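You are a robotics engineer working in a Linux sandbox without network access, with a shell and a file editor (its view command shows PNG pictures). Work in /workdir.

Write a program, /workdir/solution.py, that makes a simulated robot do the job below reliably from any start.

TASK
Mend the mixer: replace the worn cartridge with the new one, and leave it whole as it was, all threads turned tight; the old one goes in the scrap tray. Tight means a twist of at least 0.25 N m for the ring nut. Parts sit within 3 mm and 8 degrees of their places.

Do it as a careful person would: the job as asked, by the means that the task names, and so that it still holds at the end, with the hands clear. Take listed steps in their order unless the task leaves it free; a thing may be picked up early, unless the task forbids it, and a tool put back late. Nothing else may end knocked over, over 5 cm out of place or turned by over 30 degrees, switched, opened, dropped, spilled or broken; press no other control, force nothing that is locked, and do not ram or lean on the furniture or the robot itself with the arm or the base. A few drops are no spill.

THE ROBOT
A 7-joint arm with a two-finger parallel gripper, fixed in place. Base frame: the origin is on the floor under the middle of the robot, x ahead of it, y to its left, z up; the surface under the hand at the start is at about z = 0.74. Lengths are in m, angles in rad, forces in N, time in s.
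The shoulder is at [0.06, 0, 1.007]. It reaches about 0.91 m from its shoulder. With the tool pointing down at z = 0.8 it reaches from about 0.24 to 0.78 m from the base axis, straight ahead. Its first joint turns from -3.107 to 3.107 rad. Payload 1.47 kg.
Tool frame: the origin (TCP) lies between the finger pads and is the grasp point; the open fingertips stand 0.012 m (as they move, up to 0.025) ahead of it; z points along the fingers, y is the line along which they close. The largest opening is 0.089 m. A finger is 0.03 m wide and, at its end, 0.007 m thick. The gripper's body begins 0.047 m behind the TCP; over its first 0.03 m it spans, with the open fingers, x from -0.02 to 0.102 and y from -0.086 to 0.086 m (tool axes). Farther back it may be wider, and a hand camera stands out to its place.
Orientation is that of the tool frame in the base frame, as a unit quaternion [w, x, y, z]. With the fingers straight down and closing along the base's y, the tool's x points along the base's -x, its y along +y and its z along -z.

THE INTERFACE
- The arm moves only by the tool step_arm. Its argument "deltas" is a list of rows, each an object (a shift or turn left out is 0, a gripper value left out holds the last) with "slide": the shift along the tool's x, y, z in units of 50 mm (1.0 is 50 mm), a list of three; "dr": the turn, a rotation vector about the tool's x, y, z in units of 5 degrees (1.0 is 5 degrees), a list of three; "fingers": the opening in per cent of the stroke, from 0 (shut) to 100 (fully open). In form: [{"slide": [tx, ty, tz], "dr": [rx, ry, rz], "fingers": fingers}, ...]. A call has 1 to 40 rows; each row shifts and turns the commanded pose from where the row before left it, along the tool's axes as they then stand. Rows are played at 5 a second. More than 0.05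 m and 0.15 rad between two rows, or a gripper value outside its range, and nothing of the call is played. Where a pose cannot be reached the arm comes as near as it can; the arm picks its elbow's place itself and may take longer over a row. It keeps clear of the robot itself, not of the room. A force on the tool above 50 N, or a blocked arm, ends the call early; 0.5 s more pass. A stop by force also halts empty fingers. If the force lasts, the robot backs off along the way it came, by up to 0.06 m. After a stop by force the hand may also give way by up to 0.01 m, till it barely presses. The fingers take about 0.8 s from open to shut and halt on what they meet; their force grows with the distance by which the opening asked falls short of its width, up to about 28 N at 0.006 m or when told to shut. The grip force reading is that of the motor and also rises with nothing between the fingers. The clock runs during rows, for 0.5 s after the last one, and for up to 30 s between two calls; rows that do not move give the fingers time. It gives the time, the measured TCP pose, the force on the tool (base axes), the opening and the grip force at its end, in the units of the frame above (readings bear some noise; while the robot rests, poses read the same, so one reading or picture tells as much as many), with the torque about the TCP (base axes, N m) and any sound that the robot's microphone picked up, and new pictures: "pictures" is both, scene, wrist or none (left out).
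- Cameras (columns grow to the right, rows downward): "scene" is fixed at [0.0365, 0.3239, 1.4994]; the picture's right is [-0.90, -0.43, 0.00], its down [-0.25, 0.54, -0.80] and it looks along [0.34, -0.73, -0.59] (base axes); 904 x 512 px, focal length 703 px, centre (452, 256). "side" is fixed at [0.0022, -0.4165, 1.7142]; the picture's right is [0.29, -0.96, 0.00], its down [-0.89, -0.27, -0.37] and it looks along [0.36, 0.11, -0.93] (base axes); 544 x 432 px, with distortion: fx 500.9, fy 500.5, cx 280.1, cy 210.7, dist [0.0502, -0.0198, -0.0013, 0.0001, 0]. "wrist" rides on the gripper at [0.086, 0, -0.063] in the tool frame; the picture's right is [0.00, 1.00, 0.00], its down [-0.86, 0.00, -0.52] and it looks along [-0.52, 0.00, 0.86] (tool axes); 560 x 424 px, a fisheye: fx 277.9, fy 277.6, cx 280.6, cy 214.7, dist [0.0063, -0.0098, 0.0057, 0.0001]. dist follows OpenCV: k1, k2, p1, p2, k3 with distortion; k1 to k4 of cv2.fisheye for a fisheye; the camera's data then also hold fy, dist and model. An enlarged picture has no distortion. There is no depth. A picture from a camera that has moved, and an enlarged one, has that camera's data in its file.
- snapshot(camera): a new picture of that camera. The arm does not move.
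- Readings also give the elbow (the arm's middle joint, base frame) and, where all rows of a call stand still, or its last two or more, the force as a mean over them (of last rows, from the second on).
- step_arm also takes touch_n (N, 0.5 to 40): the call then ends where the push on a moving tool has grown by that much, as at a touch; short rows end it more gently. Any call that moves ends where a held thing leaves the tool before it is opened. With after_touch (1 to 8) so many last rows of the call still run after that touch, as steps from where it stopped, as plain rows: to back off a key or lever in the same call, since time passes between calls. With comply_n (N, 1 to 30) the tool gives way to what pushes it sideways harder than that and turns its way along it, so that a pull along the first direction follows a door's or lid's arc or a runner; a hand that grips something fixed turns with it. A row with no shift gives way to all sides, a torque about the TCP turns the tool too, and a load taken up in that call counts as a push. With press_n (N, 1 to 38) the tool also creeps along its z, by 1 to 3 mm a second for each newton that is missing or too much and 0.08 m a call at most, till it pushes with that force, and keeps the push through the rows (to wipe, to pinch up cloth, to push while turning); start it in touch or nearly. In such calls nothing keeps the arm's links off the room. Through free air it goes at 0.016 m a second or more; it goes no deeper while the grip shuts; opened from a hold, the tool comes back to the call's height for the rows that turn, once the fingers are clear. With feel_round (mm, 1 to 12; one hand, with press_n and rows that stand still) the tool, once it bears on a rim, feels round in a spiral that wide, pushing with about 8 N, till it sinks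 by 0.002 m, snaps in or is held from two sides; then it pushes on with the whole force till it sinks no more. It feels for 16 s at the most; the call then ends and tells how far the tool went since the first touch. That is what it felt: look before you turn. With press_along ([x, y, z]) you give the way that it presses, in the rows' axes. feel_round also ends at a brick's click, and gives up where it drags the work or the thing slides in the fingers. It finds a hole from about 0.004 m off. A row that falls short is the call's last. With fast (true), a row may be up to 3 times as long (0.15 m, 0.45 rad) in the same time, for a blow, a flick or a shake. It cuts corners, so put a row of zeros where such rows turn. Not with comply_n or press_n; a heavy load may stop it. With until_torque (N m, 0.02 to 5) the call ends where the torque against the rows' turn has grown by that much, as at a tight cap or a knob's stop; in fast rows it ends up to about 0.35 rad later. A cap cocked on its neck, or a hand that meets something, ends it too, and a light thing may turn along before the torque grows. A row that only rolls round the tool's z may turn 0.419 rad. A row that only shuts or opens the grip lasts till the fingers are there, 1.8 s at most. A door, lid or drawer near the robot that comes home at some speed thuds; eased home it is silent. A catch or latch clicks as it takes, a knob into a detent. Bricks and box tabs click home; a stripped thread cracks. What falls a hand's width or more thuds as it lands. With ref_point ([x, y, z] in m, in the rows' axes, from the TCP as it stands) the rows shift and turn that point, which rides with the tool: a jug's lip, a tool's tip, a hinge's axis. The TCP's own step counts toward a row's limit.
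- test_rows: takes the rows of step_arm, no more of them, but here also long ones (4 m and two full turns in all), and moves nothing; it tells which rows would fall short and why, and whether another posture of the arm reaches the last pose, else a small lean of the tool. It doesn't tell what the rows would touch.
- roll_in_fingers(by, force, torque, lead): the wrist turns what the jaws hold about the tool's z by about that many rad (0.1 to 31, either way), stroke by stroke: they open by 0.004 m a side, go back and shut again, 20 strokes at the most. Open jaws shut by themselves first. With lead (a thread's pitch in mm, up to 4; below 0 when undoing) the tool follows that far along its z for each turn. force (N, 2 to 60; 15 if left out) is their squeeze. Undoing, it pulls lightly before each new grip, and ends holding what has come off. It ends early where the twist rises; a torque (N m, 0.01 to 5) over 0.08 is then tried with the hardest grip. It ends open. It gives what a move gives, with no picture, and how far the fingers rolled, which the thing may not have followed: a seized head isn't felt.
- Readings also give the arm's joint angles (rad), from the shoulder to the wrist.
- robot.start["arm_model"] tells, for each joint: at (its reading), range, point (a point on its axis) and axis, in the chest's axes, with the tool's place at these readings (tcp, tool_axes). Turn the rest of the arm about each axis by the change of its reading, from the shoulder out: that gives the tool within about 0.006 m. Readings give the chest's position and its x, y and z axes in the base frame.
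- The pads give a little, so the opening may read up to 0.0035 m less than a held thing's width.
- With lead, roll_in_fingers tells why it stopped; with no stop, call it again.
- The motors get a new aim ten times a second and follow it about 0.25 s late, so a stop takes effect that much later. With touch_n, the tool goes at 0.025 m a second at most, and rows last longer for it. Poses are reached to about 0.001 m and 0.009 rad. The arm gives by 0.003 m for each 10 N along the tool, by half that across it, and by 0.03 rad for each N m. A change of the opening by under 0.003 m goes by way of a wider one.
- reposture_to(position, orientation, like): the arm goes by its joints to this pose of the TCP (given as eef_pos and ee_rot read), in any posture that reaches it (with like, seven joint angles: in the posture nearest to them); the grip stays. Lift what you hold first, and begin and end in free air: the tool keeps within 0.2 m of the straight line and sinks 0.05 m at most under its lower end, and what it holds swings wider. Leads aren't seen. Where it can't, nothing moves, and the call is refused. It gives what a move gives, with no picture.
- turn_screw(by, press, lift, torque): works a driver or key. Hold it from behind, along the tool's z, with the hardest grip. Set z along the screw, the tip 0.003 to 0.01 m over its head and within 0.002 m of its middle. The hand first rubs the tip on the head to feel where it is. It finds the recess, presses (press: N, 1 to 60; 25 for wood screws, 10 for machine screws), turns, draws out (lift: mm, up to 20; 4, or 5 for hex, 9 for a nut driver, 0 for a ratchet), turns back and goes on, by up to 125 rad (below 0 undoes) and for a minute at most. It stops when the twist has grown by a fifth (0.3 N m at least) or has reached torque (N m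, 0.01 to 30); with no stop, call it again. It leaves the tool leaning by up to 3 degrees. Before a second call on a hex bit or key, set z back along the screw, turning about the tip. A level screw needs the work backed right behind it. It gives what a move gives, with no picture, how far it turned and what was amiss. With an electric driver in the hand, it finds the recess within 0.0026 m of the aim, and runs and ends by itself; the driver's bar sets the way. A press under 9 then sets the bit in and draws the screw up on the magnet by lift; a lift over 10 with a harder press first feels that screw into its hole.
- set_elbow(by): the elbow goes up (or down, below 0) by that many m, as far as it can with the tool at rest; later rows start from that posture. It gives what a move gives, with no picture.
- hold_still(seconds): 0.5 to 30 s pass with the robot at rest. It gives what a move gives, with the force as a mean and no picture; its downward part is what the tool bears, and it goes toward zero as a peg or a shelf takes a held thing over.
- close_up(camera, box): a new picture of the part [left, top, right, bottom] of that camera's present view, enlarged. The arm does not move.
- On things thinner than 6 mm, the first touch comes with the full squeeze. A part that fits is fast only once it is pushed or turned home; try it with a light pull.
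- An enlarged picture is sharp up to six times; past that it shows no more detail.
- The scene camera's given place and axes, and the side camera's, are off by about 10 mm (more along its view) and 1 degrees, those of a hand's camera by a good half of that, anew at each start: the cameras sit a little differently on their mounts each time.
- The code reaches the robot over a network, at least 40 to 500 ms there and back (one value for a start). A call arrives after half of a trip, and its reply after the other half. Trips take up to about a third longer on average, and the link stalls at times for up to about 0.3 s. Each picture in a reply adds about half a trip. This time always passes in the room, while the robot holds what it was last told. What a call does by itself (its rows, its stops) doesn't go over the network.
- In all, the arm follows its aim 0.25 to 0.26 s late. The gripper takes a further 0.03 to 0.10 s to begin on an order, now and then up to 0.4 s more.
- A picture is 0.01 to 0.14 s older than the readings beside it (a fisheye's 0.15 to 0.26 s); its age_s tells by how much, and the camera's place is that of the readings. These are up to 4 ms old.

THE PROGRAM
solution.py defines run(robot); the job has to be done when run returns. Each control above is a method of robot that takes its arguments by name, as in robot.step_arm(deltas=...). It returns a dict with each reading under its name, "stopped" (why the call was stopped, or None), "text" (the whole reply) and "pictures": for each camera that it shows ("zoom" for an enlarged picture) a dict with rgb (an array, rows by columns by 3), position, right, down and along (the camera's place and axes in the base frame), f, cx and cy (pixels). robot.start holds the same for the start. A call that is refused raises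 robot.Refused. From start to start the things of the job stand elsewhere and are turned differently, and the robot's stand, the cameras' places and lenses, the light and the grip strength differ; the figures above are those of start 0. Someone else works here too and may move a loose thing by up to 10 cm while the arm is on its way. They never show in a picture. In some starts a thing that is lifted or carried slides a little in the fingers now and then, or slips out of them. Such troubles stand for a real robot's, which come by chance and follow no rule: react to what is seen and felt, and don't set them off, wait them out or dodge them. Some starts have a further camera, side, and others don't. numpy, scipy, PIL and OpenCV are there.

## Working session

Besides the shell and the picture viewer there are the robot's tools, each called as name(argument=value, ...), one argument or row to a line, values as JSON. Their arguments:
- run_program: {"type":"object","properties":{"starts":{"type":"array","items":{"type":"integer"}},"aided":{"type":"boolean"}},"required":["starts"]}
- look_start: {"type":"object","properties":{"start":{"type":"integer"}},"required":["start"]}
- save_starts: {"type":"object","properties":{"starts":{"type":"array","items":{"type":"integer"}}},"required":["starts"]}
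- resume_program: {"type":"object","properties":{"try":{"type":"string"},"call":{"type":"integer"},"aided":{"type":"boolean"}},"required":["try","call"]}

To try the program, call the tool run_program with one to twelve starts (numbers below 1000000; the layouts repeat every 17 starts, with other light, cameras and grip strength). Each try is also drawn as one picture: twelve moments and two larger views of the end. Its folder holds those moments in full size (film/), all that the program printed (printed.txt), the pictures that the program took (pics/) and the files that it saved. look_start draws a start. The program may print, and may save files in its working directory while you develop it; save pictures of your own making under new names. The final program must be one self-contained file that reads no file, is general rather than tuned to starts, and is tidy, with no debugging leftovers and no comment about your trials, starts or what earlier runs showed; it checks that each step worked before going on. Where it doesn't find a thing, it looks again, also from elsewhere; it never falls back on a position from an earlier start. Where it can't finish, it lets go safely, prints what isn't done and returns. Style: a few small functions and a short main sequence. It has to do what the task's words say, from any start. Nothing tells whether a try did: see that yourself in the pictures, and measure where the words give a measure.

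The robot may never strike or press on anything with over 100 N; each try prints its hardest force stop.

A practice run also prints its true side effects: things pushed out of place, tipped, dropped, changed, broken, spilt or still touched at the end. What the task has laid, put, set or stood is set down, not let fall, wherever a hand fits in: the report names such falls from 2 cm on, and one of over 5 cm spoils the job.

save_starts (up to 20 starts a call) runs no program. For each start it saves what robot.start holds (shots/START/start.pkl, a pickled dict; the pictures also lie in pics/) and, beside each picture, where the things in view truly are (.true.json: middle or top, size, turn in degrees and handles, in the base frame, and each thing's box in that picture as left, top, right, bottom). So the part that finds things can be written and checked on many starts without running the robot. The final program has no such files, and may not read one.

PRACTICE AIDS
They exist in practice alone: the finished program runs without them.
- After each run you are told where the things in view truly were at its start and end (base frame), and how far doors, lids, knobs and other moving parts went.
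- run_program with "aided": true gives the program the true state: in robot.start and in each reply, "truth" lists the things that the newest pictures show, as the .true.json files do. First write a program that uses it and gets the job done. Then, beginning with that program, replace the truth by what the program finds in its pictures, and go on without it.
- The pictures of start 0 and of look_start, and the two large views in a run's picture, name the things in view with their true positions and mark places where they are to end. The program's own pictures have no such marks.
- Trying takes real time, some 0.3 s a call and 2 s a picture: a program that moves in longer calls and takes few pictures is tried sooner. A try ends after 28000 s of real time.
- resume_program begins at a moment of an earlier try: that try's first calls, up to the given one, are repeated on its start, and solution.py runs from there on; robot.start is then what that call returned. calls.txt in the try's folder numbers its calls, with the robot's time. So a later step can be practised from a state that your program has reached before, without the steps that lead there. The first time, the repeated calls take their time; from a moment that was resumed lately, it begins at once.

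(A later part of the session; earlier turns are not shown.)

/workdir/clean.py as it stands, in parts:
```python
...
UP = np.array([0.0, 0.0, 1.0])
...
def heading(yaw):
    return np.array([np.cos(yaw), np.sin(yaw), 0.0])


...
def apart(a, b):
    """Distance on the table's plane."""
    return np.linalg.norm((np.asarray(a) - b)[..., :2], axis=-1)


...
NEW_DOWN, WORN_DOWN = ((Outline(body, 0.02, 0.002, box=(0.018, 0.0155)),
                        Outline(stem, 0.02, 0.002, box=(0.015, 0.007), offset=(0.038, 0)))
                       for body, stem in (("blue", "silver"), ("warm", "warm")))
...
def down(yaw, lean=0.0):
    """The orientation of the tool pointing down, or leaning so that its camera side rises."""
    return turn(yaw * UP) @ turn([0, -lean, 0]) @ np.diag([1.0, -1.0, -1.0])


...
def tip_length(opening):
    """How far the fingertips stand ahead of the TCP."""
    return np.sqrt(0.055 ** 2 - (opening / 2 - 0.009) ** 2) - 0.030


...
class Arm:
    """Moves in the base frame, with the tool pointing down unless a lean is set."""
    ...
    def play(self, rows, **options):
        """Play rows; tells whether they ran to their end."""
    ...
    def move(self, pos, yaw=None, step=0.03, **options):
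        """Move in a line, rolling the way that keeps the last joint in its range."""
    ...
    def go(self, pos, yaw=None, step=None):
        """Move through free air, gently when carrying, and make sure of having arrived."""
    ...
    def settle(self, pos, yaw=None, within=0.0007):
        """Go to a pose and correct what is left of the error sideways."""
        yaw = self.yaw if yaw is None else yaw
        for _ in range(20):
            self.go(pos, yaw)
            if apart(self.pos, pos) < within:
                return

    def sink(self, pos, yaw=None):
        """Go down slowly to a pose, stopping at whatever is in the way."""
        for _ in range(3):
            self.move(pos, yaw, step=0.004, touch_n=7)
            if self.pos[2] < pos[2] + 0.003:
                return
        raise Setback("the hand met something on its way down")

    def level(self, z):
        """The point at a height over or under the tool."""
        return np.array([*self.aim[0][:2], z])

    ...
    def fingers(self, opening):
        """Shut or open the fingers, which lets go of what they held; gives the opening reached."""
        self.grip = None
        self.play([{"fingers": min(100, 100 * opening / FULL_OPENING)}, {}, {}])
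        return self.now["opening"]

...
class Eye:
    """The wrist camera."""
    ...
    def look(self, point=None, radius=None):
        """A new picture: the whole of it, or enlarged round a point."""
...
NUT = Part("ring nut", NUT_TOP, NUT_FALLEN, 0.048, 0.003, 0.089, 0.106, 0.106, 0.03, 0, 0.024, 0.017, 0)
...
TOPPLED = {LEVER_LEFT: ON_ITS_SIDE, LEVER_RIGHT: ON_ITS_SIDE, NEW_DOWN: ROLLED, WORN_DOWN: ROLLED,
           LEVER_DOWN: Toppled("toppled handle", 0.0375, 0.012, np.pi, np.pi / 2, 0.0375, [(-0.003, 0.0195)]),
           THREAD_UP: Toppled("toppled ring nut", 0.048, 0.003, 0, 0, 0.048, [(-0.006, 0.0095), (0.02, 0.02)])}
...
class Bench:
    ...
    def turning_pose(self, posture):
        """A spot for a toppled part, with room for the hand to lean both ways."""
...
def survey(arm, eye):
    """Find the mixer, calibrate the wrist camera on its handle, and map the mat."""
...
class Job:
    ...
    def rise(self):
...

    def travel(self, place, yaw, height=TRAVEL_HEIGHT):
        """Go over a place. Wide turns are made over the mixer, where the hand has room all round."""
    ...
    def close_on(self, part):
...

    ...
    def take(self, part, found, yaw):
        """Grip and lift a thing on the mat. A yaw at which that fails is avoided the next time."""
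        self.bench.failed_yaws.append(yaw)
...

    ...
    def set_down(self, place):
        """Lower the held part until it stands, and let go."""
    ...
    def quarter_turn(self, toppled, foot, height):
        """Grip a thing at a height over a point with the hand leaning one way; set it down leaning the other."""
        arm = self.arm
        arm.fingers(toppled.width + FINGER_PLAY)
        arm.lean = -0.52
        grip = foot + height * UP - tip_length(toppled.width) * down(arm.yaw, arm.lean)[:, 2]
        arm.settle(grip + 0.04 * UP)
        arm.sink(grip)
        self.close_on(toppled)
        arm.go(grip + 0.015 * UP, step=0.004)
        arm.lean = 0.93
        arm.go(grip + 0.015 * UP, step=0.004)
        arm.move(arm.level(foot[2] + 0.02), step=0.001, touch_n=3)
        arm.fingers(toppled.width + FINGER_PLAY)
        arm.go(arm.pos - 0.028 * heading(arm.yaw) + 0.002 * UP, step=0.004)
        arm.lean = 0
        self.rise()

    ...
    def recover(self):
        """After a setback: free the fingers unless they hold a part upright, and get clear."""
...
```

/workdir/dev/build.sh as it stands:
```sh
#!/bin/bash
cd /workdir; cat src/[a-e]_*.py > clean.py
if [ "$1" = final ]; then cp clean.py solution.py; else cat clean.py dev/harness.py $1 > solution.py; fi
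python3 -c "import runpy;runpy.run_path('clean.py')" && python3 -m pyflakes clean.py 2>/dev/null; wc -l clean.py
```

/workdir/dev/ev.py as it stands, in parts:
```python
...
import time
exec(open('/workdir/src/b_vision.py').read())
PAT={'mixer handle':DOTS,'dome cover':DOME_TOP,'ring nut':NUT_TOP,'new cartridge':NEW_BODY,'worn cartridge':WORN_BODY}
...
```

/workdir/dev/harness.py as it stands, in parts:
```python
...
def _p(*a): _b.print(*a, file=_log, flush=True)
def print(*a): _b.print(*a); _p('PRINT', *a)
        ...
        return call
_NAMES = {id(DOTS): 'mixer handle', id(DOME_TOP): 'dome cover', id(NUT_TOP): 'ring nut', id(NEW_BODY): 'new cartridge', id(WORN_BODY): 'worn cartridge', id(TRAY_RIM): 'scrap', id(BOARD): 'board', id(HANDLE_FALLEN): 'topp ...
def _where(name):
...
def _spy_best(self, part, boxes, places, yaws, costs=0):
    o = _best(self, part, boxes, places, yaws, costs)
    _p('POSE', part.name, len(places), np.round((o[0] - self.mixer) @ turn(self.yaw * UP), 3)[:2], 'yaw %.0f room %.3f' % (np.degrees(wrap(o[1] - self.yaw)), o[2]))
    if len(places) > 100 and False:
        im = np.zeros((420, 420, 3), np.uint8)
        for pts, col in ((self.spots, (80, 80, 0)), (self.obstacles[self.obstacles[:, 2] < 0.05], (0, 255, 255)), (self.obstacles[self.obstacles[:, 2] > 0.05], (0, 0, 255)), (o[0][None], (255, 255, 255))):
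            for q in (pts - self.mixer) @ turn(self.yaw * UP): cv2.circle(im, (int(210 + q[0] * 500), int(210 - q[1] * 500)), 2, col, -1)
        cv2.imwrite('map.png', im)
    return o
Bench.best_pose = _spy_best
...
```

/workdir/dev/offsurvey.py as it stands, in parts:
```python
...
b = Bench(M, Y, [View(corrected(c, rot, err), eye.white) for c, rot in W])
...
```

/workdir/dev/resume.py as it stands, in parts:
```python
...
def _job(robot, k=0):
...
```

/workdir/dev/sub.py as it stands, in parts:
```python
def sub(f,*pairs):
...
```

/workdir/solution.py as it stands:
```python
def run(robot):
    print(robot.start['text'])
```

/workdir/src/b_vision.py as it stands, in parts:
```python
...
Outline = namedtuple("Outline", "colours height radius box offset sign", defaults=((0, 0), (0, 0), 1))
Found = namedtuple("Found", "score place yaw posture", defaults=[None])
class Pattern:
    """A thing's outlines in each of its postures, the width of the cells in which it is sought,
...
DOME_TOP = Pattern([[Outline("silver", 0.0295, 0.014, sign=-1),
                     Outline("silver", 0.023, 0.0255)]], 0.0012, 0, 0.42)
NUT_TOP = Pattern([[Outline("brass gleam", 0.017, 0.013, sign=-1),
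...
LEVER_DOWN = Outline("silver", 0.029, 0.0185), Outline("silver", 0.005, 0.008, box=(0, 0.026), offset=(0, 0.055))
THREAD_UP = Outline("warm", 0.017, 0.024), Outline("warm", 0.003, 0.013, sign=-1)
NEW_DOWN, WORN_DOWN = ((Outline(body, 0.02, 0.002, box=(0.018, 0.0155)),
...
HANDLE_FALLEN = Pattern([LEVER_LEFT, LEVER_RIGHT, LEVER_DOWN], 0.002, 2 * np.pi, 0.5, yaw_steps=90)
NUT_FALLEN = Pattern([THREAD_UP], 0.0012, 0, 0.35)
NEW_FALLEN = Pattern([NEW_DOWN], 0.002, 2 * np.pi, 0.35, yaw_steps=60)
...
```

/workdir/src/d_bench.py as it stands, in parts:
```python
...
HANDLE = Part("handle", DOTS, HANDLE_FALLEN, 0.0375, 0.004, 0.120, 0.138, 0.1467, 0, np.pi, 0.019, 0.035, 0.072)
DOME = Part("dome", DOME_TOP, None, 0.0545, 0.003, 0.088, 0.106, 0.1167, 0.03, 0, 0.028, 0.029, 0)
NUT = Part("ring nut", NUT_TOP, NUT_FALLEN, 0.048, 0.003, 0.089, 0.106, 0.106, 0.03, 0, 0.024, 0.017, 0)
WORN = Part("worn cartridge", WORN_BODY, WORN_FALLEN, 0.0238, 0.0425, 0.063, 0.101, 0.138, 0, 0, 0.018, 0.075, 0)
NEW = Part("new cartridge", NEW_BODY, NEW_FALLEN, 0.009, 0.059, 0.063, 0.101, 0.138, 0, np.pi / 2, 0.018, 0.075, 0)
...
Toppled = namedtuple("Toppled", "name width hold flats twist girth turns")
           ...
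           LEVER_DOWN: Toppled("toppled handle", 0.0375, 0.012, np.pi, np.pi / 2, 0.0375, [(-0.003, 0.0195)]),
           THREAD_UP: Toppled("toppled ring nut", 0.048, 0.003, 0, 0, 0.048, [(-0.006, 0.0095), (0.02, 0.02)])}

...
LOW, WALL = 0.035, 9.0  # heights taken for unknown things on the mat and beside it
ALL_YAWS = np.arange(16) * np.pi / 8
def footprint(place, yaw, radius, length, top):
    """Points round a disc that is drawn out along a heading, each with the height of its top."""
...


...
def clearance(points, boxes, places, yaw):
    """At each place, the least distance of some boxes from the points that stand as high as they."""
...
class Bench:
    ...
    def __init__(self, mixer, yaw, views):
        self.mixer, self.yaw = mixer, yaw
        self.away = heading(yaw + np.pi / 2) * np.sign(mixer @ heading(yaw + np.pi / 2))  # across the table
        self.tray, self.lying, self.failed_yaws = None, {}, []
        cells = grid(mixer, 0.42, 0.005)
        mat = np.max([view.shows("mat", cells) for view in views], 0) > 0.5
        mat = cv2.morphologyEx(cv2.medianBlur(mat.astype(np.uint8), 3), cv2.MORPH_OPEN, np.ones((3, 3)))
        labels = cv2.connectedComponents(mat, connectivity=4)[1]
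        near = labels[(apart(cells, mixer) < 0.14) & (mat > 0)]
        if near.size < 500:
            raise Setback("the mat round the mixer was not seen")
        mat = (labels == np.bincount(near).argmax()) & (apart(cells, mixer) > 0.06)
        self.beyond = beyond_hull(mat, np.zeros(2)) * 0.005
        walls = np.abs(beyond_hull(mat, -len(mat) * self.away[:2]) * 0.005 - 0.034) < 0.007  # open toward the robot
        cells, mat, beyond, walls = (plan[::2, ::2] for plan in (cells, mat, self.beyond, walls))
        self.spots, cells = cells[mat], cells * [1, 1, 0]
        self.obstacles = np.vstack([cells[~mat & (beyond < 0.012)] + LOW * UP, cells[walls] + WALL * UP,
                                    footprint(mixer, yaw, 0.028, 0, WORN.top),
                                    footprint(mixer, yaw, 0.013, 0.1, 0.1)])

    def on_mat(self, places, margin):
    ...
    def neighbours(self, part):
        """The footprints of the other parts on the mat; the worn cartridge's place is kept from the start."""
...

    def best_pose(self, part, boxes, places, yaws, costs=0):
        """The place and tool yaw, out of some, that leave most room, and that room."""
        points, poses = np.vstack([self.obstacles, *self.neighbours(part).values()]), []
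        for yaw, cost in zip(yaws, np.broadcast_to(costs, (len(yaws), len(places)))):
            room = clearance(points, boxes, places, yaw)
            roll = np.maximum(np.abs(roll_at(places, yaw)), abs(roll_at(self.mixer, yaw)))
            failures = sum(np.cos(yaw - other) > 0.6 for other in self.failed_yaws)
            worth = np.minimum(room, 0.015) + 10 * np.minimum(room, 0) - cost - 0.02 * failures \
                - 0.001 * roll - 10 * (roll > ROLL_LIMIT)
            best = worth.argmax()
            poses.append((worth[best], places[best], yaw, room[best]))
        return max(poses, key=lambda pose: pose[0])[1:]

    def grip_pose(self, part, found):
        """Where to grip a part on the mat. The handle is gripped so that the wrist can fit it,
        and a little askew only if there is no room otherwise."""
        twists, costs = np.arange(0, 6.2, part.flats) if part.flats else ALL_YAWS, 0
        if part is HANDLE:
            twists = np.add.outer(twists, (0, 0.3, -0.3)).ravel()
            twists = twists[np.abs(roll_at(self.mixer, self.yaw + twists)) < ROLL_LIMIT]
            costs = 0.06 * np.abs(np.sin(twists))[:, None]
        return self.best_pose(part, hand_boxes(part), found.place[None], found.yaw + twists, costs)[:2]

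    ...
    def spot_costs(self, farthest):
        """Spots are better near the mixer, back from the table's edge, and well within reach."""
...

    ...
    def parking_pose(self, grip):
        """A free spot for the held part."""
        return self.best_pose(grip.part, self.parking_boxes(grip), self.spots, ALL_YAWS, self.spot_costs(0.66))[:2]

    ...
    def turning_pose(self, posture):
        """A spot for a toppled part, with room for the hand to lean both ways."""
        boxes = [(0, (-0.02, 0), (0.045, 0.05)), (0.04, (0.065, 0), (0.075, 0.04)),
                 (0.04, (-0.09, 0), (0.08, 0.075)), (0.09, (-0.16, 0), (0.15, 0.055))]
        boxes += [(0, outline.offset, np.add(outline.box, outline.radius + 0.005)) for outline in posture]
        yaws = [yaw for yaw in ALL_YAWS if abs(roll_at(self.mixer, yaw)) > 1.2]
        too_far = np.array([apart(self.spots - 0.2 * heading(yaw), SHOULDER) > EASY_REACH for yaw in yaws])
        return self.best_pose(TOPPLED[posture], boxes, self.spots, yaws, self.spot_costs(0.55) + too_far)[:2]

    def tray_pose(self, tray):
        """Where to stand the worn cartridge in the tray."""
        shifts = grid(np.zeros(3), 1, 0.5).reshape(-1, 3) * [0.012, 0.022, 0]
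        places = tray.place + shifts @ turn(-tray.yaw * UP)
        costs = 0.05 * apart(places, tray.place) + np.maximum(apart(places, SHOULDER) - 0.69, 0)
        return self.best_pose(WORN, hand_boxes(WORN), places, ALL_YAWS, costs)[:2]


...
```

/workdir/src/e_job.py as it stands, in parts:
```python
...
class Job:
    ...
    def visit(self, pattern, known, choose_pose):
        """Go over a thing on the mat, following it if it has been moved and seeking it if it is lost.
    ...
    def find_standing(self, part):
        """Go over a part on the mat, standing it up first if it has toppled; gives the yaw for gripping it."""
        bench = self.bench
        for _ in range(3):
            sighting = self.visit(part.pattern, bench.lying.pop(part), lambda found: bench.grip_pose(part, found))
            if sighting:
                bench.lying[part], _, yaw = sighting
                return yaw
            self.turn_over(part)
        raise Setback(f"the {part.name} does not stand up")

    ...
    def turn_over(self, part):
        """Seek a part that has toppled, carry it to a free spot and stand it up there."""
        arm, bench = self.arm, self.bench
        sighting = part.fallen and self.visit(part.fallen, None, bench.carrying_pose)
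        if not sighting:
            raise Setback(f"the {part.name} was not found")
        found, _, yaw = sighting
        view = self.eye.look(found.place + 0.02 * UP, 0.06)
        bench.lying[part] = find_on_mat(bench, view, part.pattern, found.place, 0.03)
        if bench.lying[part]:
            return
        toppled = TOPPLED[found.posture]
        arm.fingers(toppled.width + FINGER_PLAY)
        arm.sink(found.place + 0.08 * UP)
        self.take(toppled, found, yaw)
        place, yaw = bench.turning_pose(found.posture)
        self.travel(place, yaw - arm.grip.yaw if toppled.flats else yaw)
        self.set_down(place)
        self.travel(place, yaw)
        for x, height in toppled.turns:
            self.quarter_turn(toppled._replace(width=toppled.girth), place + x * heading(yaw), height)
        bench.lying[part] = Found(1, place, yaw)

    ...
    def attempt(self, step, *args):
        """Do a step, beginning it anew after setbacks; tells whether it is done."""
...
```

```bash
cd /workdir && cp -r src src_062 && python3 - <<'E'
exec(open('/workdir/dev/sub.py').read())
sub('b_vision.py',
('''THREAD_UP = Outline("warm", 0.017''','''HOLLOW_UP = Outline("silver", 0.029, 0.027), Outline("silver", 0.001, 0.0135, sign=-1)
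THREAD_UP = Outline("warm", 0.017'''),
('''NUT_FALLEN = Pattern(''','''DOME_FALLEN = Pattern([HOLLOW_UP], 0.0012, 0, 0.38)
NUT_FALLEN = Pattern('''),
('''0.023, 0.0255)]], 0.0012, 0, 0.42)''','''0.023, 0.0255)]], 0.0012, 0, 0.45)'''))
sub('d_bench.py',
('DOME_TOP, None,','DOME_TOP, DOME_FALLEN,'),
('''           THREAD_UP: Toppled(''','''           HOLLOW_UP: Toppled("toppled dome", 0.0545, 0.01, 0, 0, 0.0545, [(-0.006, 0.012), (0.01, 0.021)]),
           THREAD_UP: Toppled('''),
('''        self.obstacles = np.vstack([cells[~mat & (beyond < 0.012)] + LOW * UP, cells[walls] + WALL * UP,
                                    footprint(mixer, yaw, 0.028, 0, WORN.top),
                                    footprint(mixer, yaw, 0.013, 0.1, 0.1)])
''','''        self.obstacles = [cells[~mat & (beyond < 0.012)] + LOW * UP, cells[walls] + WALL * UP,
                          footprint(mixer, yaw, 0.028, 0, WORN.top), footprint(mixer, yaw, 0.013, 0.1, 0.1)]
'''),
('''        """The place and tool yaw, out of some, that leave most room, and that room."""
        points, poses = np.vstack([self.obstacles, *self.neighbours(part).values()]), []
''','''        """The place and tool yaw, out of some, that leave most room."""
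        obstacles, poses = [*self.obstacles, *self.neighbours(part).values()], []
'''),
('''            room = clearance(points, boxes, places, yaw)
''','''            rooms = np.array([clearance(points, boxes, places, yaw) for points in obstacles])
'''),
('''np.minimum(room, 0.015) + 10 * np.minimum(room, 0) - cost''','''np.minimum(rooms.min(0), 0.015) + 10 * np.minimum(rooms, 0).sum(0) - cost'''),
('''            best = worth.argmax()
            poses.append((worth[best], places[best], yaw, room[best]))
''','''            poses.append((worth.max(), places[worth.argmax()], yaw))
'''),
('found.yaw + twists, costs)[:2]','found.yaw + twists, costs)'),
('self.spot_costs(0.66))[:2]','self.spot_costs(0.66))'),
('+ too_far)[:2]','+ too_far)'),
('places, ALL_YAWS, costs)[:2]','places, ALL_YAWS, costs)'))
sub('e_job.py',('sighting = part.fallen and self.visit(','sighting = self.visit('))
sub('/workdir/dev/harness.py',
("    _p('POSE', part.name,","    o = (*o, clearance(np.vstack([*self.obstacles, *self.neighbours(part).values()]), boxes, o[0][None], o[1])[0])\n    _p('POSE', part.name,"),
("        cv2.imwrite('map.png', im)\n    return o","        cv2.imwrite('map.png', im)\n    return o[:2]"),
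("id(NUT_FALLEN): 'fallen nut',","id(NUT_FALLEN): 'fallen nut', id(DOME_FALLEN): 'fallen dome',"))
E
dev/build.sh; for r in 1019:"0.435 -0.465" 1015:"0.435 -0.315" 1018:"0.365 0.485"; do python3 dev/offsurvey.py 062_start${r%%:*} ${r#*:}; done
cat > /tmp/body.py <<'E'
def _st(job, name):
    job.arm.robot.snapshot(camera='wrist'); t = _truth[name]; return t['centre'], t['yaw'], t.get('tilt')
_qt = Job.quarter_turn
def _dqt(self, toppled, foot, h):
    _qt(self, toppled, foot, h); print('TURNED', foot, np.degrees(self.arm.yaw).round(), _st(self, 'dome cover'))
Job.quarter_turn = _dqt
TRIES = 2
def _run(robot):
    job = _job(robot); arm = job.arm; b = job.bench
    b.tray = Found(1, np.array([0.287, -0.435, 0.74]), np.radians(58))
    b.lying = {NEW: Found(1, np.array([0.32, -0.602, 0.74]), np.radians(-159)), DOME: None,
               HANDLE: Found(1, np.array([0.509, -0.351, 0.74]) - 0.036 * heading(np.radians(-80)), np.radians(-80))}
    print(job.attempt(job.remove, DOME), _st(job, 'dome cover'))
E
python3 dev/resume.py 062_start1019 /tmp/body.py
```

```text
1133 clean.py
7 [-5.6169  2.7921 -5.1588 14.3638 18.4817 -4.0791] [ 0.435  -0.4653  0.74  ] -89.99798029211017
7 [-2.0202 -0.5823 -1.4155  0.9663  3.6988  0.6915] [ 0.4353 -0.3146  0.74  ] -89.73845043765431
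7 [-7.7372 -4.0193 -1.2668  4.9933  7.4717  0.7346] [0.3658 0.4852 0.74  ] 0.11613950809515086
1133 clean.py
```

resume_program(
  try="062_start1019",
  call=102,
  aided=true,
)

```text
start 1019: the program ran to its end; ended at 587 s after 234 calls; force stops 0; side effects: none; picture: runs/066_start1019/film.png
truly, at the start (base frame, m): new cartridge middle [0.32, -0.602, 0.777], turned -159.0 degrees; dome cover middle [0.435, -0.465, 0.843], turned -90.0 degrees; mixer handle middle [0.435, -0.501, 0.878], turned -90.0 degrees; scrap top [0.287, -0.435, 0.744], turned 58.0 degrees; carrier handle middle [0.265, -0.227, 0.828], turned -90.0 degrees; yellow hood middle [0.435, -0.205, 0.763], turned -90.0 degrees; pink hood middle [0.355, -0.205, 0.763], turned -90.0 degrees; green hood middle [0.52, -0.205, 0.763], turned -90.0 degrees; green collar middle [0.36, -0.09, 0.749], turned -90.0 degrees; vent insert middle [0.265, -0.157, 0.749], turned -90.0 degrees; pink collar middle [0.36, -0.005, 0.749], turned -90.0 degrees; bottle carrier middle [0.483, -0.005, 0.753], turned -90.0 degrees; vent insert middle [0.265, -0.091, 0.749], turned -90.0 degrees; vent insert middle [0.265, -0.025, 0.749], turned -90.0 degrees
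truly, at the end (base frame, m): new cartridge middle [0.32, -0.602, 0.777], turned -159.0 degrees; ring nut middle [0.435, -0.465, 0.837], turned -90.0 degrees; dome cover middle [0.246, -0.336, 0.755], turned -107.0 degrees; mixer handle middle [0.509, -0.351, 0.758], turned -80.0 degrees; worn cartridge middle [0.435, -0.465, 0.84], turned -90.0 degrees; scrap top [0.285, -0.438, 0.744], turned 60.0 degrees; scrap tray middle [0.285, -0.438, 0.754], turned 60.0 degrees; carrier handle middle [0.265, -0.227, 0.828], turned -90.0 degrees; pink hood middle [0.355, -0.205, 0.763], turned -90.0 degrees; vent insert middle [0.265, -0.157, 0.749], turned -90.0 degrees; yellow hood middle [0.435, -0.205, 0.763], turned -90.0 degrees; vent insert middle [0.265, -0.091, 0.749], turned -90.0 degrees; green collar middle [0.36, -0.09, 0.749], turned -90.0 degrees; green hood middle [0.52, -0.205, 0.763], turned -90.0 degrees; vent insert middle [0.265, -0.025, 0.749], turned -90.0 degrees; pink collar middle [0.36, -0.005, 0.749], turned -90.0 degrees
TURNED [ 0.311  -0.3353  0.74  ] 180.0 ([0.249, -0.336, 0.755], -27.0, 180)
Setback: the toppled dome is not between the fingers as it should be
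TURNED [ 0.311  -0.3353  0.74  ] 180.0 ([0.254, -0.335, 0.755], -101.0, 180)
Setback: the toppled dome is not between the fingers as it should be
False ([0.246, -0.336, 0.755], -107.0, 180)
```

```bash
cd /workdir; grep -nE "quarter_turn|POSE|PRINT" runs/066_start1019/log.txt | grep -v PIC | cut -c1-230 | head -40
```

```text
7:POSE dome 1 [-0.094 -0.01 ] yaw 180 room -0.010
24:POSE dome 1 [-0.095  0.006] yaw 157 room -0.016
34:POSE dome 1 [-0.104 -0.   ] yaw 180 room -0.019
49:POSE dome 1 [-0.094 -0.001] yaw 157 room -0.012
62:POSE dome 1 [-0.093 -0.001] yaw 157 room -0.011
75:POSE dome 1 [-0.092 -0.002] yaw 157 room -0.010
88:POSE dome 1 [-0.093 -0.003] yaw 157 room -0.010
107:POSE toppled dome 1 [-0.103 -0.004] yaw 180 room 0.002
124:POSE toppled dome 1404 [-0.13 -0.13] yaw -90 room -0.000
135:  #105 step pick_from_mat>turn_over>quarter_turn t379 [0.3061, -0.3353, 0.9596] y179.9 F [-0.1, -0.3, 0.3] T -0.03 o 0.0728 j -0.51 -0.178 -0.407 2.239 -0.08 1.075 2.271  
136:  #106 step pick_from_mat>turn_over>quarter_turn t381 [0.298, -0.3358, 0.8082] y180.0 F [-0.1, 0.0, 0.1] T 0.02 o 0.0728 j -0.38 0.063 -0.696 2.566 1.129 0.548 1.073  
137:  #107 step pick_from_mat>turn_over>quarter_turn t382 [0.3009, -0.3358, 0.8122] y180.0 F [0.3, 0.5, -0.7] T 0.0 o 0.0728 j -0.375 0.051 -0.695 2.566 1.108 0.543 1.1  
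138:  #108 step pick_from_mat>turn_over>quarter_turn t383 [0.3008, -0.3358, 0.8121] y180.0 F [-0.1, 0.1, 0.6] T 0.0 o 0.0728 j -0.375 0.051 -0.695 2.566 1.108 0.543 1.1  
139:  #109 step pick_from_mat>turn_over>quarter_turn t383 [0.3008, -0.335, 0.812] y179.9 F [0.0, 0.1, -0.7] T 0.0 o 0.0728 j -0.377 0.052 -0.696 2.564 1.105 0.553 1.103  
140:  #110 step pick_from_mat>turn_over>quarter_turn t384 [0.3007, -0.3358, 0.812] y180.0 F [-0.9, -0.1, -0.1] T 0.01 o 0.0728 j -0.375 0.051 -0.695 2.566 1.108 0.543 1.1  
141:  #111 step pick_from_mat>turn_over>quarter_turn t385 [0.301, -0.3347, 0.811] y180.0 F [0.3, 0.2, 0.2] T 0.03 o 0.0728 j -0.374 0.052 -0.693 2.567 1.115 0.541 1.094  
142:  #112 step pick_from_mat>turn_over>quarter_turn t386 [0.3004, -0.3359, 0.811] y179.9 F [-0.1, -0.5, -1.1] T 0.01 o 0.0728 j -0.379 0.059 -0.696 2.56 1.112 0.557 1.096  
143:  #113 step pick_from_mat>turn_over>quarter_turn touch_n t388 [0.3001, -0.3361, 0.7715] y180.0 F [0.1, -0.5, 0.2] T -0.03 o 0.0728 j -0.41 0.222 -0.651 2.524 1.358 0.586 0.883  
144:  #114 step pick_from_mat>turn_over>quarter_turn t390 [0.3001, -0.336, 0.7716] y180.0 F [-0.5, 0.1, 0.7] T 0.01 o 0.0544 j -0.408 0.22 -0.651 2.524 1.358 0.586 0.883  
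145:  #115 step pick_from_mat>turn_over>quarter_turn t392 [0.3002, -0.3354, 0.785] y-179.9 F [0.0, 0.4, 0.8] T 0.03 o 0.0544 j -0.394 0.162 -0.667 2.541 1.279 0.567 0.951  
146:  #116 step pick_from_mat>turn_over>quarter_turn t394 [0.301, -0.3346, 0.787] y180.0 F [-0.7, 0.0, 0.5] T -0.02 o 0.0544 j 0.04 0.885 -0.827 1.81 -0.009 1.386 2.34  
147:  #117 step pick_from_mat>turn_over>quarter_turn touch_n t398 [0.2996, -0.3345, 0.7754] y180.0 F [-0.2, -0.7, 0.5] T 0.0 o 0.0544 j 0.031 0.906 -0.815 1.812 0.003 1.367 2.344  stopped in row 13: the force on the tool changed b
148:  #118 step pick_from_mat>turn_over>quarter_turn t399 [0.2996, -0.3345, 0.7754] y180.0 F [-0.6, 0.7, 0.0] T -0.01 o 0.0726 j 0.031 0.906 -0.815 1.812 0.003 1.367 2.344  
149:  #119 step pick_from_mat>turn_over>quarter_turn t401 [0.3285, -0.3334, 0.7773] y180.0 F [-0.4, -1.1, 0.3] T 0.01 o 0.0726 j 0.014 0.948 -0.792 1.696 0.024 1.44 2.354  
150:  #120 step pick_from_mat>turn_over>quarter_turn t403 [0.3282, -0.3383, 0.9626] y179.8 F [0.4, 0.2, 0.0] T -0.01 o 0.0726 j 0.237 -0.253 -1.065 2.176 -0.251 1.107 2.447  
152:PRINT TURNED [ 0.311  -0.3353  0.74  ] 180.0 ([0.249, -0.336, 0.755], -27.0, 180)
153:  #122 step pick_from_mat>turn_over>quarter_turn t404 [0.3283, -0.3383, 0.9629] y179.9 F [-1.0, -0.2, 0.3] T -0.03 o 0.0726 j 0.236 -0.255 -1.063 2.176 -0.251 1.107 2.447  
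154:  #123 step pick_from_mat>turn_over>quarter_turn t406 [0.2852, -0.3295, 0.8168] y179.8 F [0.0, 0.6, 0.5] T -0.01 o 0.0726 j 0.358 -0.574 -1.632 2.688 -0.248 0.286 2.053  
155:  #124 step pick_from_mat>turn_over>quarter_turn t407 [0.2837, -0.337, 0.8202] y179.8 F [0.8, -0.7, -0.2] T 0.0 o 0.0726 j 0.353 -0.571 -1.627 2.674 -0.248 0.295 2.049  
156:  #125 step pick_from_mat>turn_over>quarter_turn t408 [0.2838, -0.3368, 0.8202] y179.8 F [-0.4, -0.8, -0.5] T 0.01 o 0.0726 j 0.353 -0.571 -1.628 2.674 -0.248 0.293 2.049  
157:  #126 step pick_from_mat>turn_over>quarter_turn t408 [0.2842, -0.3354, 0.8202] y179.8 F [0.7, 0.1, 0.2] T 0.0 o 0.0726 j 0.351 -0.569 -1.625 2.677 -0.246 0.291 2.051  
158:  #127 step pick_from_mat>turn_over>quarter_turn touch_n t411 [0.2843, -0.3354, 0.7893] y179.9 F [0.8, 0.1, 0.4] T 0.03 o 0.0726 j 0.527 -0.583 -1.826 2.674 -0.244 0.195 2.002  stopped in row 11: the force on the tool changed 
159:  #128 step pick_from_mat>turn_over>quarter_turn touch_n t412 [0.2842, -0.3357, 0.7808] y179.9 F [-0.2, -0.3, -0.8] T 0.0 o 0.0727 j 0.574 -0.59 -1.881 2.67 -0.248 0.173 1.991  
160:  #129 step pick_from_mat>turn_over>quarter_turn t414 [0.2844, -0.3357, 0.7806] y180.0 F [0.5, -0.1, 0.6] T -0.01 o 0.0 j 0.583 -0.581 -1.881 2.669 -0.244 0.176 1.995  
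161:PRINT Setback: the toppled dome is not between the fingers as it should be
185:POSE dome 1 [-0.161 -0.088] yaw -0 room 0.003
233:POSE toppled dome 1 [-0.166 -0.099] yaw -0 room 0.010
251:POSE toppled dome 1404 [-0.13 -0.13] yaw -90 room -0.000
263:  #214 step pick_from_mat>turn_over>quarter_turn t557 [0.3049, -0.3354, 0.96] y180.0 F [0.0, 0.3, 0.8] T -0.01 o 0.0725 j -1.11 -0.173 0.164 2.246 0.028 1.065 2.18  
264:  #215 step pick_from_mat>turn_over>quarter_turn t558 [0.3013, -0.3345, 0.8125] y180.0 F [-1.4, -0.3, -0.1] T 0.0 o 0.0725 j -1.023 0.035 -0.04 2.571 1.068 0.517 1.133  
```

```bash
cd /workdir && sed -n '1,3p;200,210p' runs/066_start1019/calls.txt; cat > /tmp/body.py <<'E'
def _st(job, name):
    job.arm.robot.snapshot(camera='wrist'); t = _truth[name]; return t['centre'], t['yaw'], t.get('tilt')
def quarter_turn(self, toppled, foot, height, a, b):
    arm = self.arm
    arm.fingers(toppled.width + FINGER_PLAY)
    arm.lean = a
    grip = foot + height * UP - tip_length(toppled.width) * down(arm.yaw, arm.lean)[:, 2]
    arm.settle(grip + 0.04 * UP)
    arm.sink(grip)
    self.close_on(toppled)
    arm.go(grip + 0.015 * UP, step=0.004)
    arm.lean = b
    arm.go(grip + 0.015 * UP, step=0.004)
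    arm.move(arm.level(foot[2] + 0.02), step=0.001, touch_n=3)
    print('HELD', a, b, arm.pos, _st(self, 'dome cover'))
    arm.fingers(toppled.width + FINGER_PLAY)
    print('FREE', _st(self, 'dome cover'))
    arm.go(arm.pos - 0.028 * heading(arm.yaw) + 0.002 * UP, step=0.004)
    arm.lean = 0
    self.rise()
    print('AFTER', _st(self, 'dome cover'))
def _run(robot):
    job = _job(robot); arm = job.arm; b = job.bench; T = TOPPLED[HOLLOW_UP]
    place, yaw = np.array([0.315, -0.3353, 0.74]), np.pi
    for lean in (1.05, 1.15, 1.3):
        c, _, tilt = _st(job, 'dome cover')
        if tilt != 180: job.eye.look(np.array(c), 0.05); break
        c = np.array([*c[:2], 0.74])
        if apart(c, place) > 0.015:
            job.travel(c, yaw); arm.fingers(T.width + FINGER_PLAY); job.take(T, Found(1, c, 0), yaw); job.travel(place, yaw); job.set_down(place); c = place
        job.travel(c, yaw)
        quarter_turn(job, T, c - 0.006 * heading(yaw), 0.012, -0.52, lean)
E
python3 dev/resume.py 062_start1019 /tmp/body.py
```

```text
1 4.4 s step_arm
2 5.2 s step_arm
3 5.2 s snapshot
200 367.7 s step_arm
201 370.5 s step_arm
202 372.3 s step_arm
203 374.4 s step_arm
204 375.7 s step_arm
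205 377.3 s step_arm
206 378.1 s step_arm
207 379.3 s step_arm
208 381.0 s step_arm
209 381.8 s step_arm
210 382.6 s step_arm
1133 clean.py
```

resume_program(
  try="066_start1019",
  call=206,
  aided=true,
)

```text
start 1019: the program ran to its end; ended at 405 s after 22 calls; force stops 0; side effects: none; picture: runs/067_start1019/film.png
truly, at the start (base frame, m): new cartridge middle [0.32, -0.602, 0.777], turned -159.0 degrees; dome cover middle [0.435, -0.465, 0.843], turned -90.0 degrees; mixer handle middle [0.435, -0.501, 0.878], turned -90.0 degrees; scrap top [0.287, -0.435, 0.744], turned 58.0 degrees; carrier handle middle [0.265, -0.227, 0.828], turned -90.0 degrees; yellow hood middle [0.435, -0.205, 0.763], turned -90.0 degrees; pink hood middle [0.355, -0.205, 0.763], turned -90.0 degrees; green hood middle [0.52, -0.205, 0.763], turned -90.0 degrees; green collar middle [0.36, -0.09, 0.749], turned -90.0 degrees; vent insert middle [0.265, -0.157, 0.749], turned -90.0 degrees; pink collar middle [0.36, -0.005, 0.749], turned -90.0 degrees; bottle carrier middle [0.483, -0.005, 0.753], turned -90.0 degrees; vent insert middle [0.265, -0.091, 0.749], turned -90.0 degrees; vent insert middle [0.265, -0.025, 0.749], turned -90.0 degrees
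truly, at the end (base frame, m): new cartridge middle [0.32, -0.602, 0.777], turned -159.0 degrees; ring nut middle [0.435, -0.465, 0.837], turned -90.0 degrees; dome cover middle [0.284, -0.341, 0.768], turned -90.0 degrees; mixer handle middle [0.509, -0.351, 0.758], turned -80.0 degrees; worn cartridge middle [0.435, -0.465, 0.84], turned -90.0 degrees; scrap top [0.286, -0.44, 0.744], turned 58.0 degrees; carrier handle middle [0.265, -0.227, 0.828], turned -90.0 degrees; pink hood middle [0.355, -0.205, 0.763], turned -90.0 degrees; scrap tray middle [0.286, -0.44, 0.754], turned 58.0 degrees; yellow hood middle [0.435, -0.205, 0.763], turned -90.0 degrees; vent insert middle [0.265, -0.157, 0.749], turned -90.0 degrees; green hood middle [0.52, -0.205, 0.763], turned -90.0 degrees; green collar middle [0.36, -0.09, 0.749], turned -90.0 degrees; vent insert middle [0.265, -0.091, 0.749], turned -90.0 degrees; vent insert middle [0.265, -0.025, 0.749], turned -90.0 degrees; pink collar middle [0.36, -0.005, 0.749], turned -90.0 degrees
HELD -0.52 1.05 [ 0.3004 -0.3394  0.7713] ([0.284, -0.339, 0.767], -90.0, 90)
FREE ([0.284, -0.341, 0.768], -90.0, 90)
AFTER ([0.284, -0.341, 0.768], -90.0, 90)
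```

```bash
cd /workdir && python3 - <<'E'
s=open('/tmp/body.py').read()
s=s[:s.index("    for lean in (1.05")]+'''    def second(c):
        quarter_turn(job, T, c + 0.010 * heading(yaw), 0.021, -0.52, 1.05)
    def here():
        c, _, tilt = _st(job, 'dome cover'); return np.array([*c[:2], 0.74]), tilt
    def centre():
        c, tilt = here()
        if apart(c, place) > 0.015:
            job.travel(c, yaw); arm.fingers(T.width + FINGER_PLAY); job.take(T, Found(1, c, 0), yaw); job.travel(place, yaw); job.set_down(place); c = place
        job.travel(c, yaw); return c
    for lean in (1.17, 1.0, 1.1):
        c = centre()
        quarter_turn(job, T, c - 0.006 * heading(yaw), 0.012, -0.52, lean)
        if here()[1] == 180: continue
        if here()[1] > 20: second(c)
        c = centre()
        print('BACK')
        quarter_turn(job, T, c - 0.006 * heading(yaw), 0.0095, -0.52, 1.05)
        if here()[1] < 160: quarter_turn(job, T, here()[0] - 0.0 * heading(yaw), 0.021, -0.52, 1.05)
'''
open('/tmp/body.py','w').write(s)
E
python3 dev/resume.py 062_start1019 /tmp/body.py
```

```text
1133 clean.py
```

resume_program(
  try="066_start1019",
  call=206,
  aided=true,
)

```text
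start 1019: the program crashed; ended at 423 s after 37 calls; force stops 0; side effects: none; picture: runs/068_start1019/film.png
truly, at the start (base frame, m): new cartridge middle [0.32, -0.602, 0.777], turned -159.0 degrees; dome cover middle [0.435, -0.465, 0.843], turned -90.0 degrees; mixer handle middle [0.435, -0.501, 0.878], turned -90.0 degrees; scrap top [0.287, -0.435, 0.744], turned 58.0 degrees; carrier handle middle [0.265, -0.227, 0.828], turned -90.0 degrees; yellow hood middle [0.435, -0.205, 0.763], turned -90.0 degrees; pink hood middle [0.355, -0.205, 0.763], turned -90.0 degrees; green hood middle [0.52, -0.205, 0.763], turned -90.0 degrees; green collar middle [0.36, -0.09, 0.749], turned -90.0 degrees; vent insert middle [0.265, -0.157, 0.749], turned -90.0 degrees; pink collar middle [0.36, -0.005, 0.749], turned -90.0 degrees; bottle carrier middle [0.483, -0.005, 0.753], turned -90.0 degrees; vent insert middle [0.265, -0.091, 0.749], turned -90.0 degrees; vent insert middle [0.265, -0.025, 0.749], turned -90.0 degrees
truly, at the end (base frame, m): new cartridge middle [0.32, -0.602, 0.777], turned -159.0 degrees; ring nut middle [0.435, -0.465, 0.837], turned -90.0 degrees; dome cover middle [0.294, -0.3, 0.755], turned -11.0 degrees; mixer handle middle [0.509, -0.351, 0.758], turned -80.0 degrees; worn cartridge middle [0.435, -0.465, 0.84], turned -90.0 degrees; scrap top [0.285, -0.437, 0.744], turned 59.0 degrees; scrap tray middle [0.285, -0.437, 0.754], turned 59.0 degrees; carrier handle middle [0.265, -0.227, 0.828], turned -90.0 degrees; pink hood middle [0.355, -0.205, 0.763], turned -90.0 degrees; vent insert middle [0.265, -0.157, 0.749], turned -90.0 degrees; yellow hood middle [0.435, -0.205, 0.763], turned -90.0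 degrees; vent insert middle [0.265, -0.091, 0.749], turned -90.0 degrees; green collar middle [0.36, -0.09, 0.749], turned -90.0 degrees; vent insert middle [0.265, -0.025, 0.749], turned -90.0 degrees; green hood middle [0.52, -0.205, 0.763], turned -90.0 degrees; pink collar middle [0.36, -0.005, 0.749], turned -90.0 degrees
HELD -0.52 1.17 [ 0.3009 -0.3376  0.7711] ([0.273, -0.338, 0.768], -114.0, 85)
FREE ([0.234, -0.338, 0.755], -11.0, 180)
AFTER ([0.234, -0.338, 0.755], -11.0, 180)
Traceback (most recent call last):
  File "solution.py", line 1195, in run
    _run(_Spy(robot))
    ~~~~^^^^^^^^^^^^^
  File "solution.py", line 1241, in _run
    c = centre()
  File "solution.py", line 1238, in centre
    job.travel(c, yaw); arm.fingers(T.width + FINGER_PLAY); job.take(T, Found(1, c, 0), yaw); job.travel(place, yaw); job.set_down(place); c = place
                                                            ~~~~~~~~^^^^^^^^^^^^^^^^^^^^^^^^
  File "solution.py", line 799, in take
    grip = self.grasp(part, found.place, found.yaw, yaw)
  File "solution.py", line 788, in grasp
    self.close_on(part)
    ~~~~~~~~~~~~~^^^^^^
  File "solution.py", line 780, in close_on
    raise Setback(f"the {part.name} is not between the fingers as it should be")
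<run_path>.Setback: the toppled dome is not between the fingers as it should be
```

```bash
cd /workdir && python3 - <<'E'
s=open('/tmp/body.py').read()
s=s.replace("    print('HELD', a, b,","    arm.play([{}] * 6, press_n=8, press_along=(-arm.rot[2]).tolist())\n    print('HELD', a, b, arm.now['force'],")
s=s[:s.index("    def second(c)")]+'''    def here():
        job.travel(place, yaw); c, _, tilt = _st(job, 'dome cover'); return np.array([*c[:2], 0.74]), tilt
    def centre():
        for _ in range(4):
            c, tilt = here()
            if apart(c, place) < 0.015: break
            try: job.travel(c, yaw); arm.fingers(T.width + FINGER_PLAY); job.take(T, Found(1, c, 0), yaw); job.travel(place, yaw); job.set_down(place)
            except Setback as e: print(e); job.recover()
        job.travel(c, yaw); return c
    for lean in (1.13, 0.97, 1.04):
      try:
        c = centre(); print('START', c, here()[1])
        if here()[1] < 20:
            quarter_turn(job, T, c - 0.006 * heading(yaw), 0.0095, -0.52, 0.9)
            if here()[1] < 160: quarter_turn(job, T, here()[0] - 0.005 * heading(yaw), 0.021, -0.52, 1.05)
            c = centre(); print('START', c, here()[1])
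        quarter_turn(job, T, c - 0.006 * heading(yaw), 0.012, -0.52, lean)
        if here()[1] < 160: quarter_turn(job, T, c + 0.010 * heading(yaw), 0.021, -0.52, 1.04)
      except Setback as e: print(e); job.recover()
'''
open('/tmp/body.py','w').write(s)
E
python3 dev/resume.py 062_start1019 /tmp/body.py
```

```text
1133 clean.py
```

resume_program(
  try="066_start1019",
  call=206,
  aided=true,
)

```text
start 1019: the program ran to its end; ended at 673 s after 204 calls; force stops 0; side effects: none; picture: runs/069_start1019/film.png
truly, at the start (base frame, m): new cartridge middle [0.32, -0.602, 0.777], turned -159.0 degrees; dome cover middle [0.435, -0.465, 0.843], turned -90.0 degrees; mixer handle middle [0.435, -0.501, 0.878], turned -90.0 degrees; scrap top [0.287, -0.435, 0.744], turned 58.0 degrees; carrier handle middle [0.265, -0.227, 0.828], turned -90.0 degrees; yellow hood middle [0.435, -0.205, 0.763], turned -90.0 degrees; pink hood middle [0.355, -0.205, 0.763], turned -90.0 degrees; green hood middle [0.52, -0.205, 0.763], turned -90.0 degrees; green collar middle [0.36, -0.09, 0.749], turned -90.0 degrees; vent insert middle [0.265, -0.157, 0.749], turned -90.0 degrees; pink collar middle [0.36, -0.005, 0.749], turned -90.0 degrees; bottle carrier middle [0.483, -0.005, 0.753], turned -90.0 degrees; vent insert middle [0.265, -0.091, 0.749], turned -90.0 degrees; vent insert middle [0.265, -0.025, 0.749], turned -90.0 degrees
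truly, at the end (base frame, m): new cartridge middle [0.32, -0.602, 0.777], turned -159.0 degrees; ring nut middle [0.435, -0.465, 0.837], turned -90.0 degrees; dome cover middle [0.281, -0.333, 0.754], turned -169.0 degrees; mixer handle middle [0.509, -0.351, 0.758], turned -80.0 degrees; worn cartridge middle [0.435, -0.465, 0.84], turned -90.0 degrees; scrap top [0.287, -0.442, 0.744], turned 60.0 degrees; carrier handle middle [0.265, -0.227, 0.828], turned -90.0 degrees; pink hood middle [0.355, -0.205, 0.763], turned -90.0 degrees; scrap tray middle [0.287, -0.442, 0.754], turned 60.0 degrees; yellow hood middle [0.435, -0.205, 0.763], turned -90.0 degrees; vent insert middle [0.265, -0.157, 0.749], turned -90.0 degrees; green hood middle [0.52, -0.205, 0.763], turned -90.0 degrees; green collar middle [0.36, -0.09, 0.749], turned -90.0 degrees; vent insert middle [0.265, -0.091, 0.749], turned -90.0 degrees; vent insert middle [0.265, -0.025, 0.749], turned -90.0 degrees; pink collar middle [0.36, -0.005, 0.749], turned -90.0 degrees
START [ 0.306 -0.339  0.74 ] 180
HELD -0.52 1.13 [-0.7, 0.7, 9.1] [ 0.3014 -0.3396  0.7722] ([0.284, -0.34, 0.768], -108.0, 86)
FREE ([0.247, -0.34, 0.755], -12.0, 180)
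AFTER ([0.247, -0.34, 0.755], -12.0, 180)
the hand met something on its way down
START [ 0.314 -0.334  0.74 ] 180
HELD -0.52 0.97 [-0.7, 1.1, 8.2] [ 0.3088 -0.3339  0.7744] ([0.292, -0.334, 0.767], -69.0, 95)
FREE ([0.295, -0.334, 0.767], -90.0, 90)
AFTER ([0.295, -0.334, 0.767], -90.0, 90)
HELD -0.52 1.04 [-0.2, 1.0, 6.2] [ 0.2934 -0.3338  0.7642] ([0.283, -0.334, 0.761], -170.0, 1)
FREE ([0.284, -0.334, 0.754], -169.0, 0)
AFTER ([0.284, -0.334, 0.754], -169.0, 0)
START [ 0.316 -0.335  0.74 ] 0
HELD -0.52 0.9 [0.1, 1.5, 8.5] [ 0.3114 -0.3362  0.7776] ([0.298, -0.336, 0.768], -122.0, 83)
FREE ([0.338, -0.336, 0.755], -11.0, 180)
AFTER ([0.338, -0.336, 0.755], -11.0, 180)
START [ 0.315 -0.335  0.74 ] 180
HELD -0.52 1.04 [-1.2, 0.1, 7.0] [ 0.3103 -0.3355  0.77  ] ([0.295, -0.336, 0.767], -88.0, 91)
FREE ([0.295, -0.336, 0.767], -91.0, 90)
AFTER ([0.295, -0.336, 0.767], -91.0, 90)
HELD -0.52 1.04 [-0.3, 2.0, 8.8] [ 0.2929 -0.3352  0.7641] ([0.28, -0.335, 0.763], -170.0, 1)
FREE ([0.281, -0.333, 0.754], -169.0, 0)
AFTER ([0.281, -0.333, 0.754], -169.0, 0)
```

```bash
cd /workdir && python3 - <<'E'
exec(open('/workdir/dev/sub.py').read())
sub('d_bench.py',('(0.01, 0.021)]','(0.014, 0.021)]'))
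sub('e_job.py',('arm.lean = 0.93','arm.lean = 1.0'),
('''step=0.001, touch_n=3)
        arm.fingers(toppled''','''step=0.001, touch_n=3)
        arm.play([{}] * 6, press_n=8, press_along=(-UP @ arm.rot).tolist())  # it settles flat as the grip eases
        arm.fingers(toppled'''))
E
cat > dev/x_all.py <<'E'

exec_src = None
def _st(job, name):
    job.arm.robot.snapshot(camera='wrist'); t = _truth[name]; return t['centre'], t['yaw'], t.get('tilt')
_qt = Job.quarter_turn
_cur = [None]
def _dqt(self, toppled, *a):
    _qt(self, toppled, *a); print('TURNED', _cur[0], _st(self, _cur[0]))
Job.quarter_turn = _dqt
def _lay0(job, part, name):
    arm = job.arm; grip = arm.grip; _cur[0] = name
    place, yaw = job.bench.turning_pose(NEW_DOWN)
    job.travel(place, yaw); job.bench.lying[part] = Found(1, place, 0)
    if part is HANDLE:
        rng = np.random.default_rng(int(arm.now['t'] * 100))
        arm.go(place + rng.uniform(0.09, 0.12) * UP)
        arm.play([{'dr': [rng.choice([-1, 1]) * rng.uniform(1.2, 1.6), 0, 0]}] * 4 + [{'dr': [0, 0, 0]}]); arm.aim = arm.pos, arm.rot
        arm.fingers(0.045); arm.go(arm.level(0.97))
    elif part is NUT:
        job.set_down(place); job.rise(); t = TOPPLED[THREAD_UP]
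        for x, h in t.turns: job.quarter_turn(t, place + x * heading(yaw), h)
    elif part is DOME:
        job.set_down(place); job.rise(); t = TOPPLED[HOLLOW_UP]
        job.quarter_turn(t, place - 0.006 * heading(yaw), 0.0095)
        if _st(job, name)[2] < 160: job.quarter_turn(t, place + 0.018 * heading(yaw), 0.021)
    else:
        arm.lean = 1.15; arm.go(place + 0.12 * UP - 0.05 * heading(yaw), step=0.006); arm.move(arm.level(place[2] + 0.03), step=0.003, touch_n=3)
        arm.fingers(0.06); arm.go(arm.pos - 0.03 * heading(yaw) + 0.02 * UP); arm.lean = 0; job.rise()
    print('LAID', name, _st(job, name))
def _lay(job, *a):
    try: _lay0(job, *a)
    except Setback as e: print('LAY FAILED', e); job.recover()
def _run(robot):
    arm = Arm(robot); eye = Eye(arm); job = Job(arm, eye, survey(arm, eye))
    for p, name in ((HANDLE, 'mixer handle'), (DOME, 'dome cover'), (NUT, 'ring nut')):
        if not job.attempt(job.pick, p): return
        _lay(job, p, name)
        print('RESULT', name, job.attempt(job.remove, p), _st(job, name))
    job.attempt(job.pick, WORN); _lay(job, WORN, 'worn cartridge')
    print('RESULT WORN', job.attempt(job.scrap), _st(job, 'worn cartridge'))
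TRIES = 3
E
dev/build.sh dev/x_all.py; awk 'length>116' clean.py
```

```text
1134 clean.py
```

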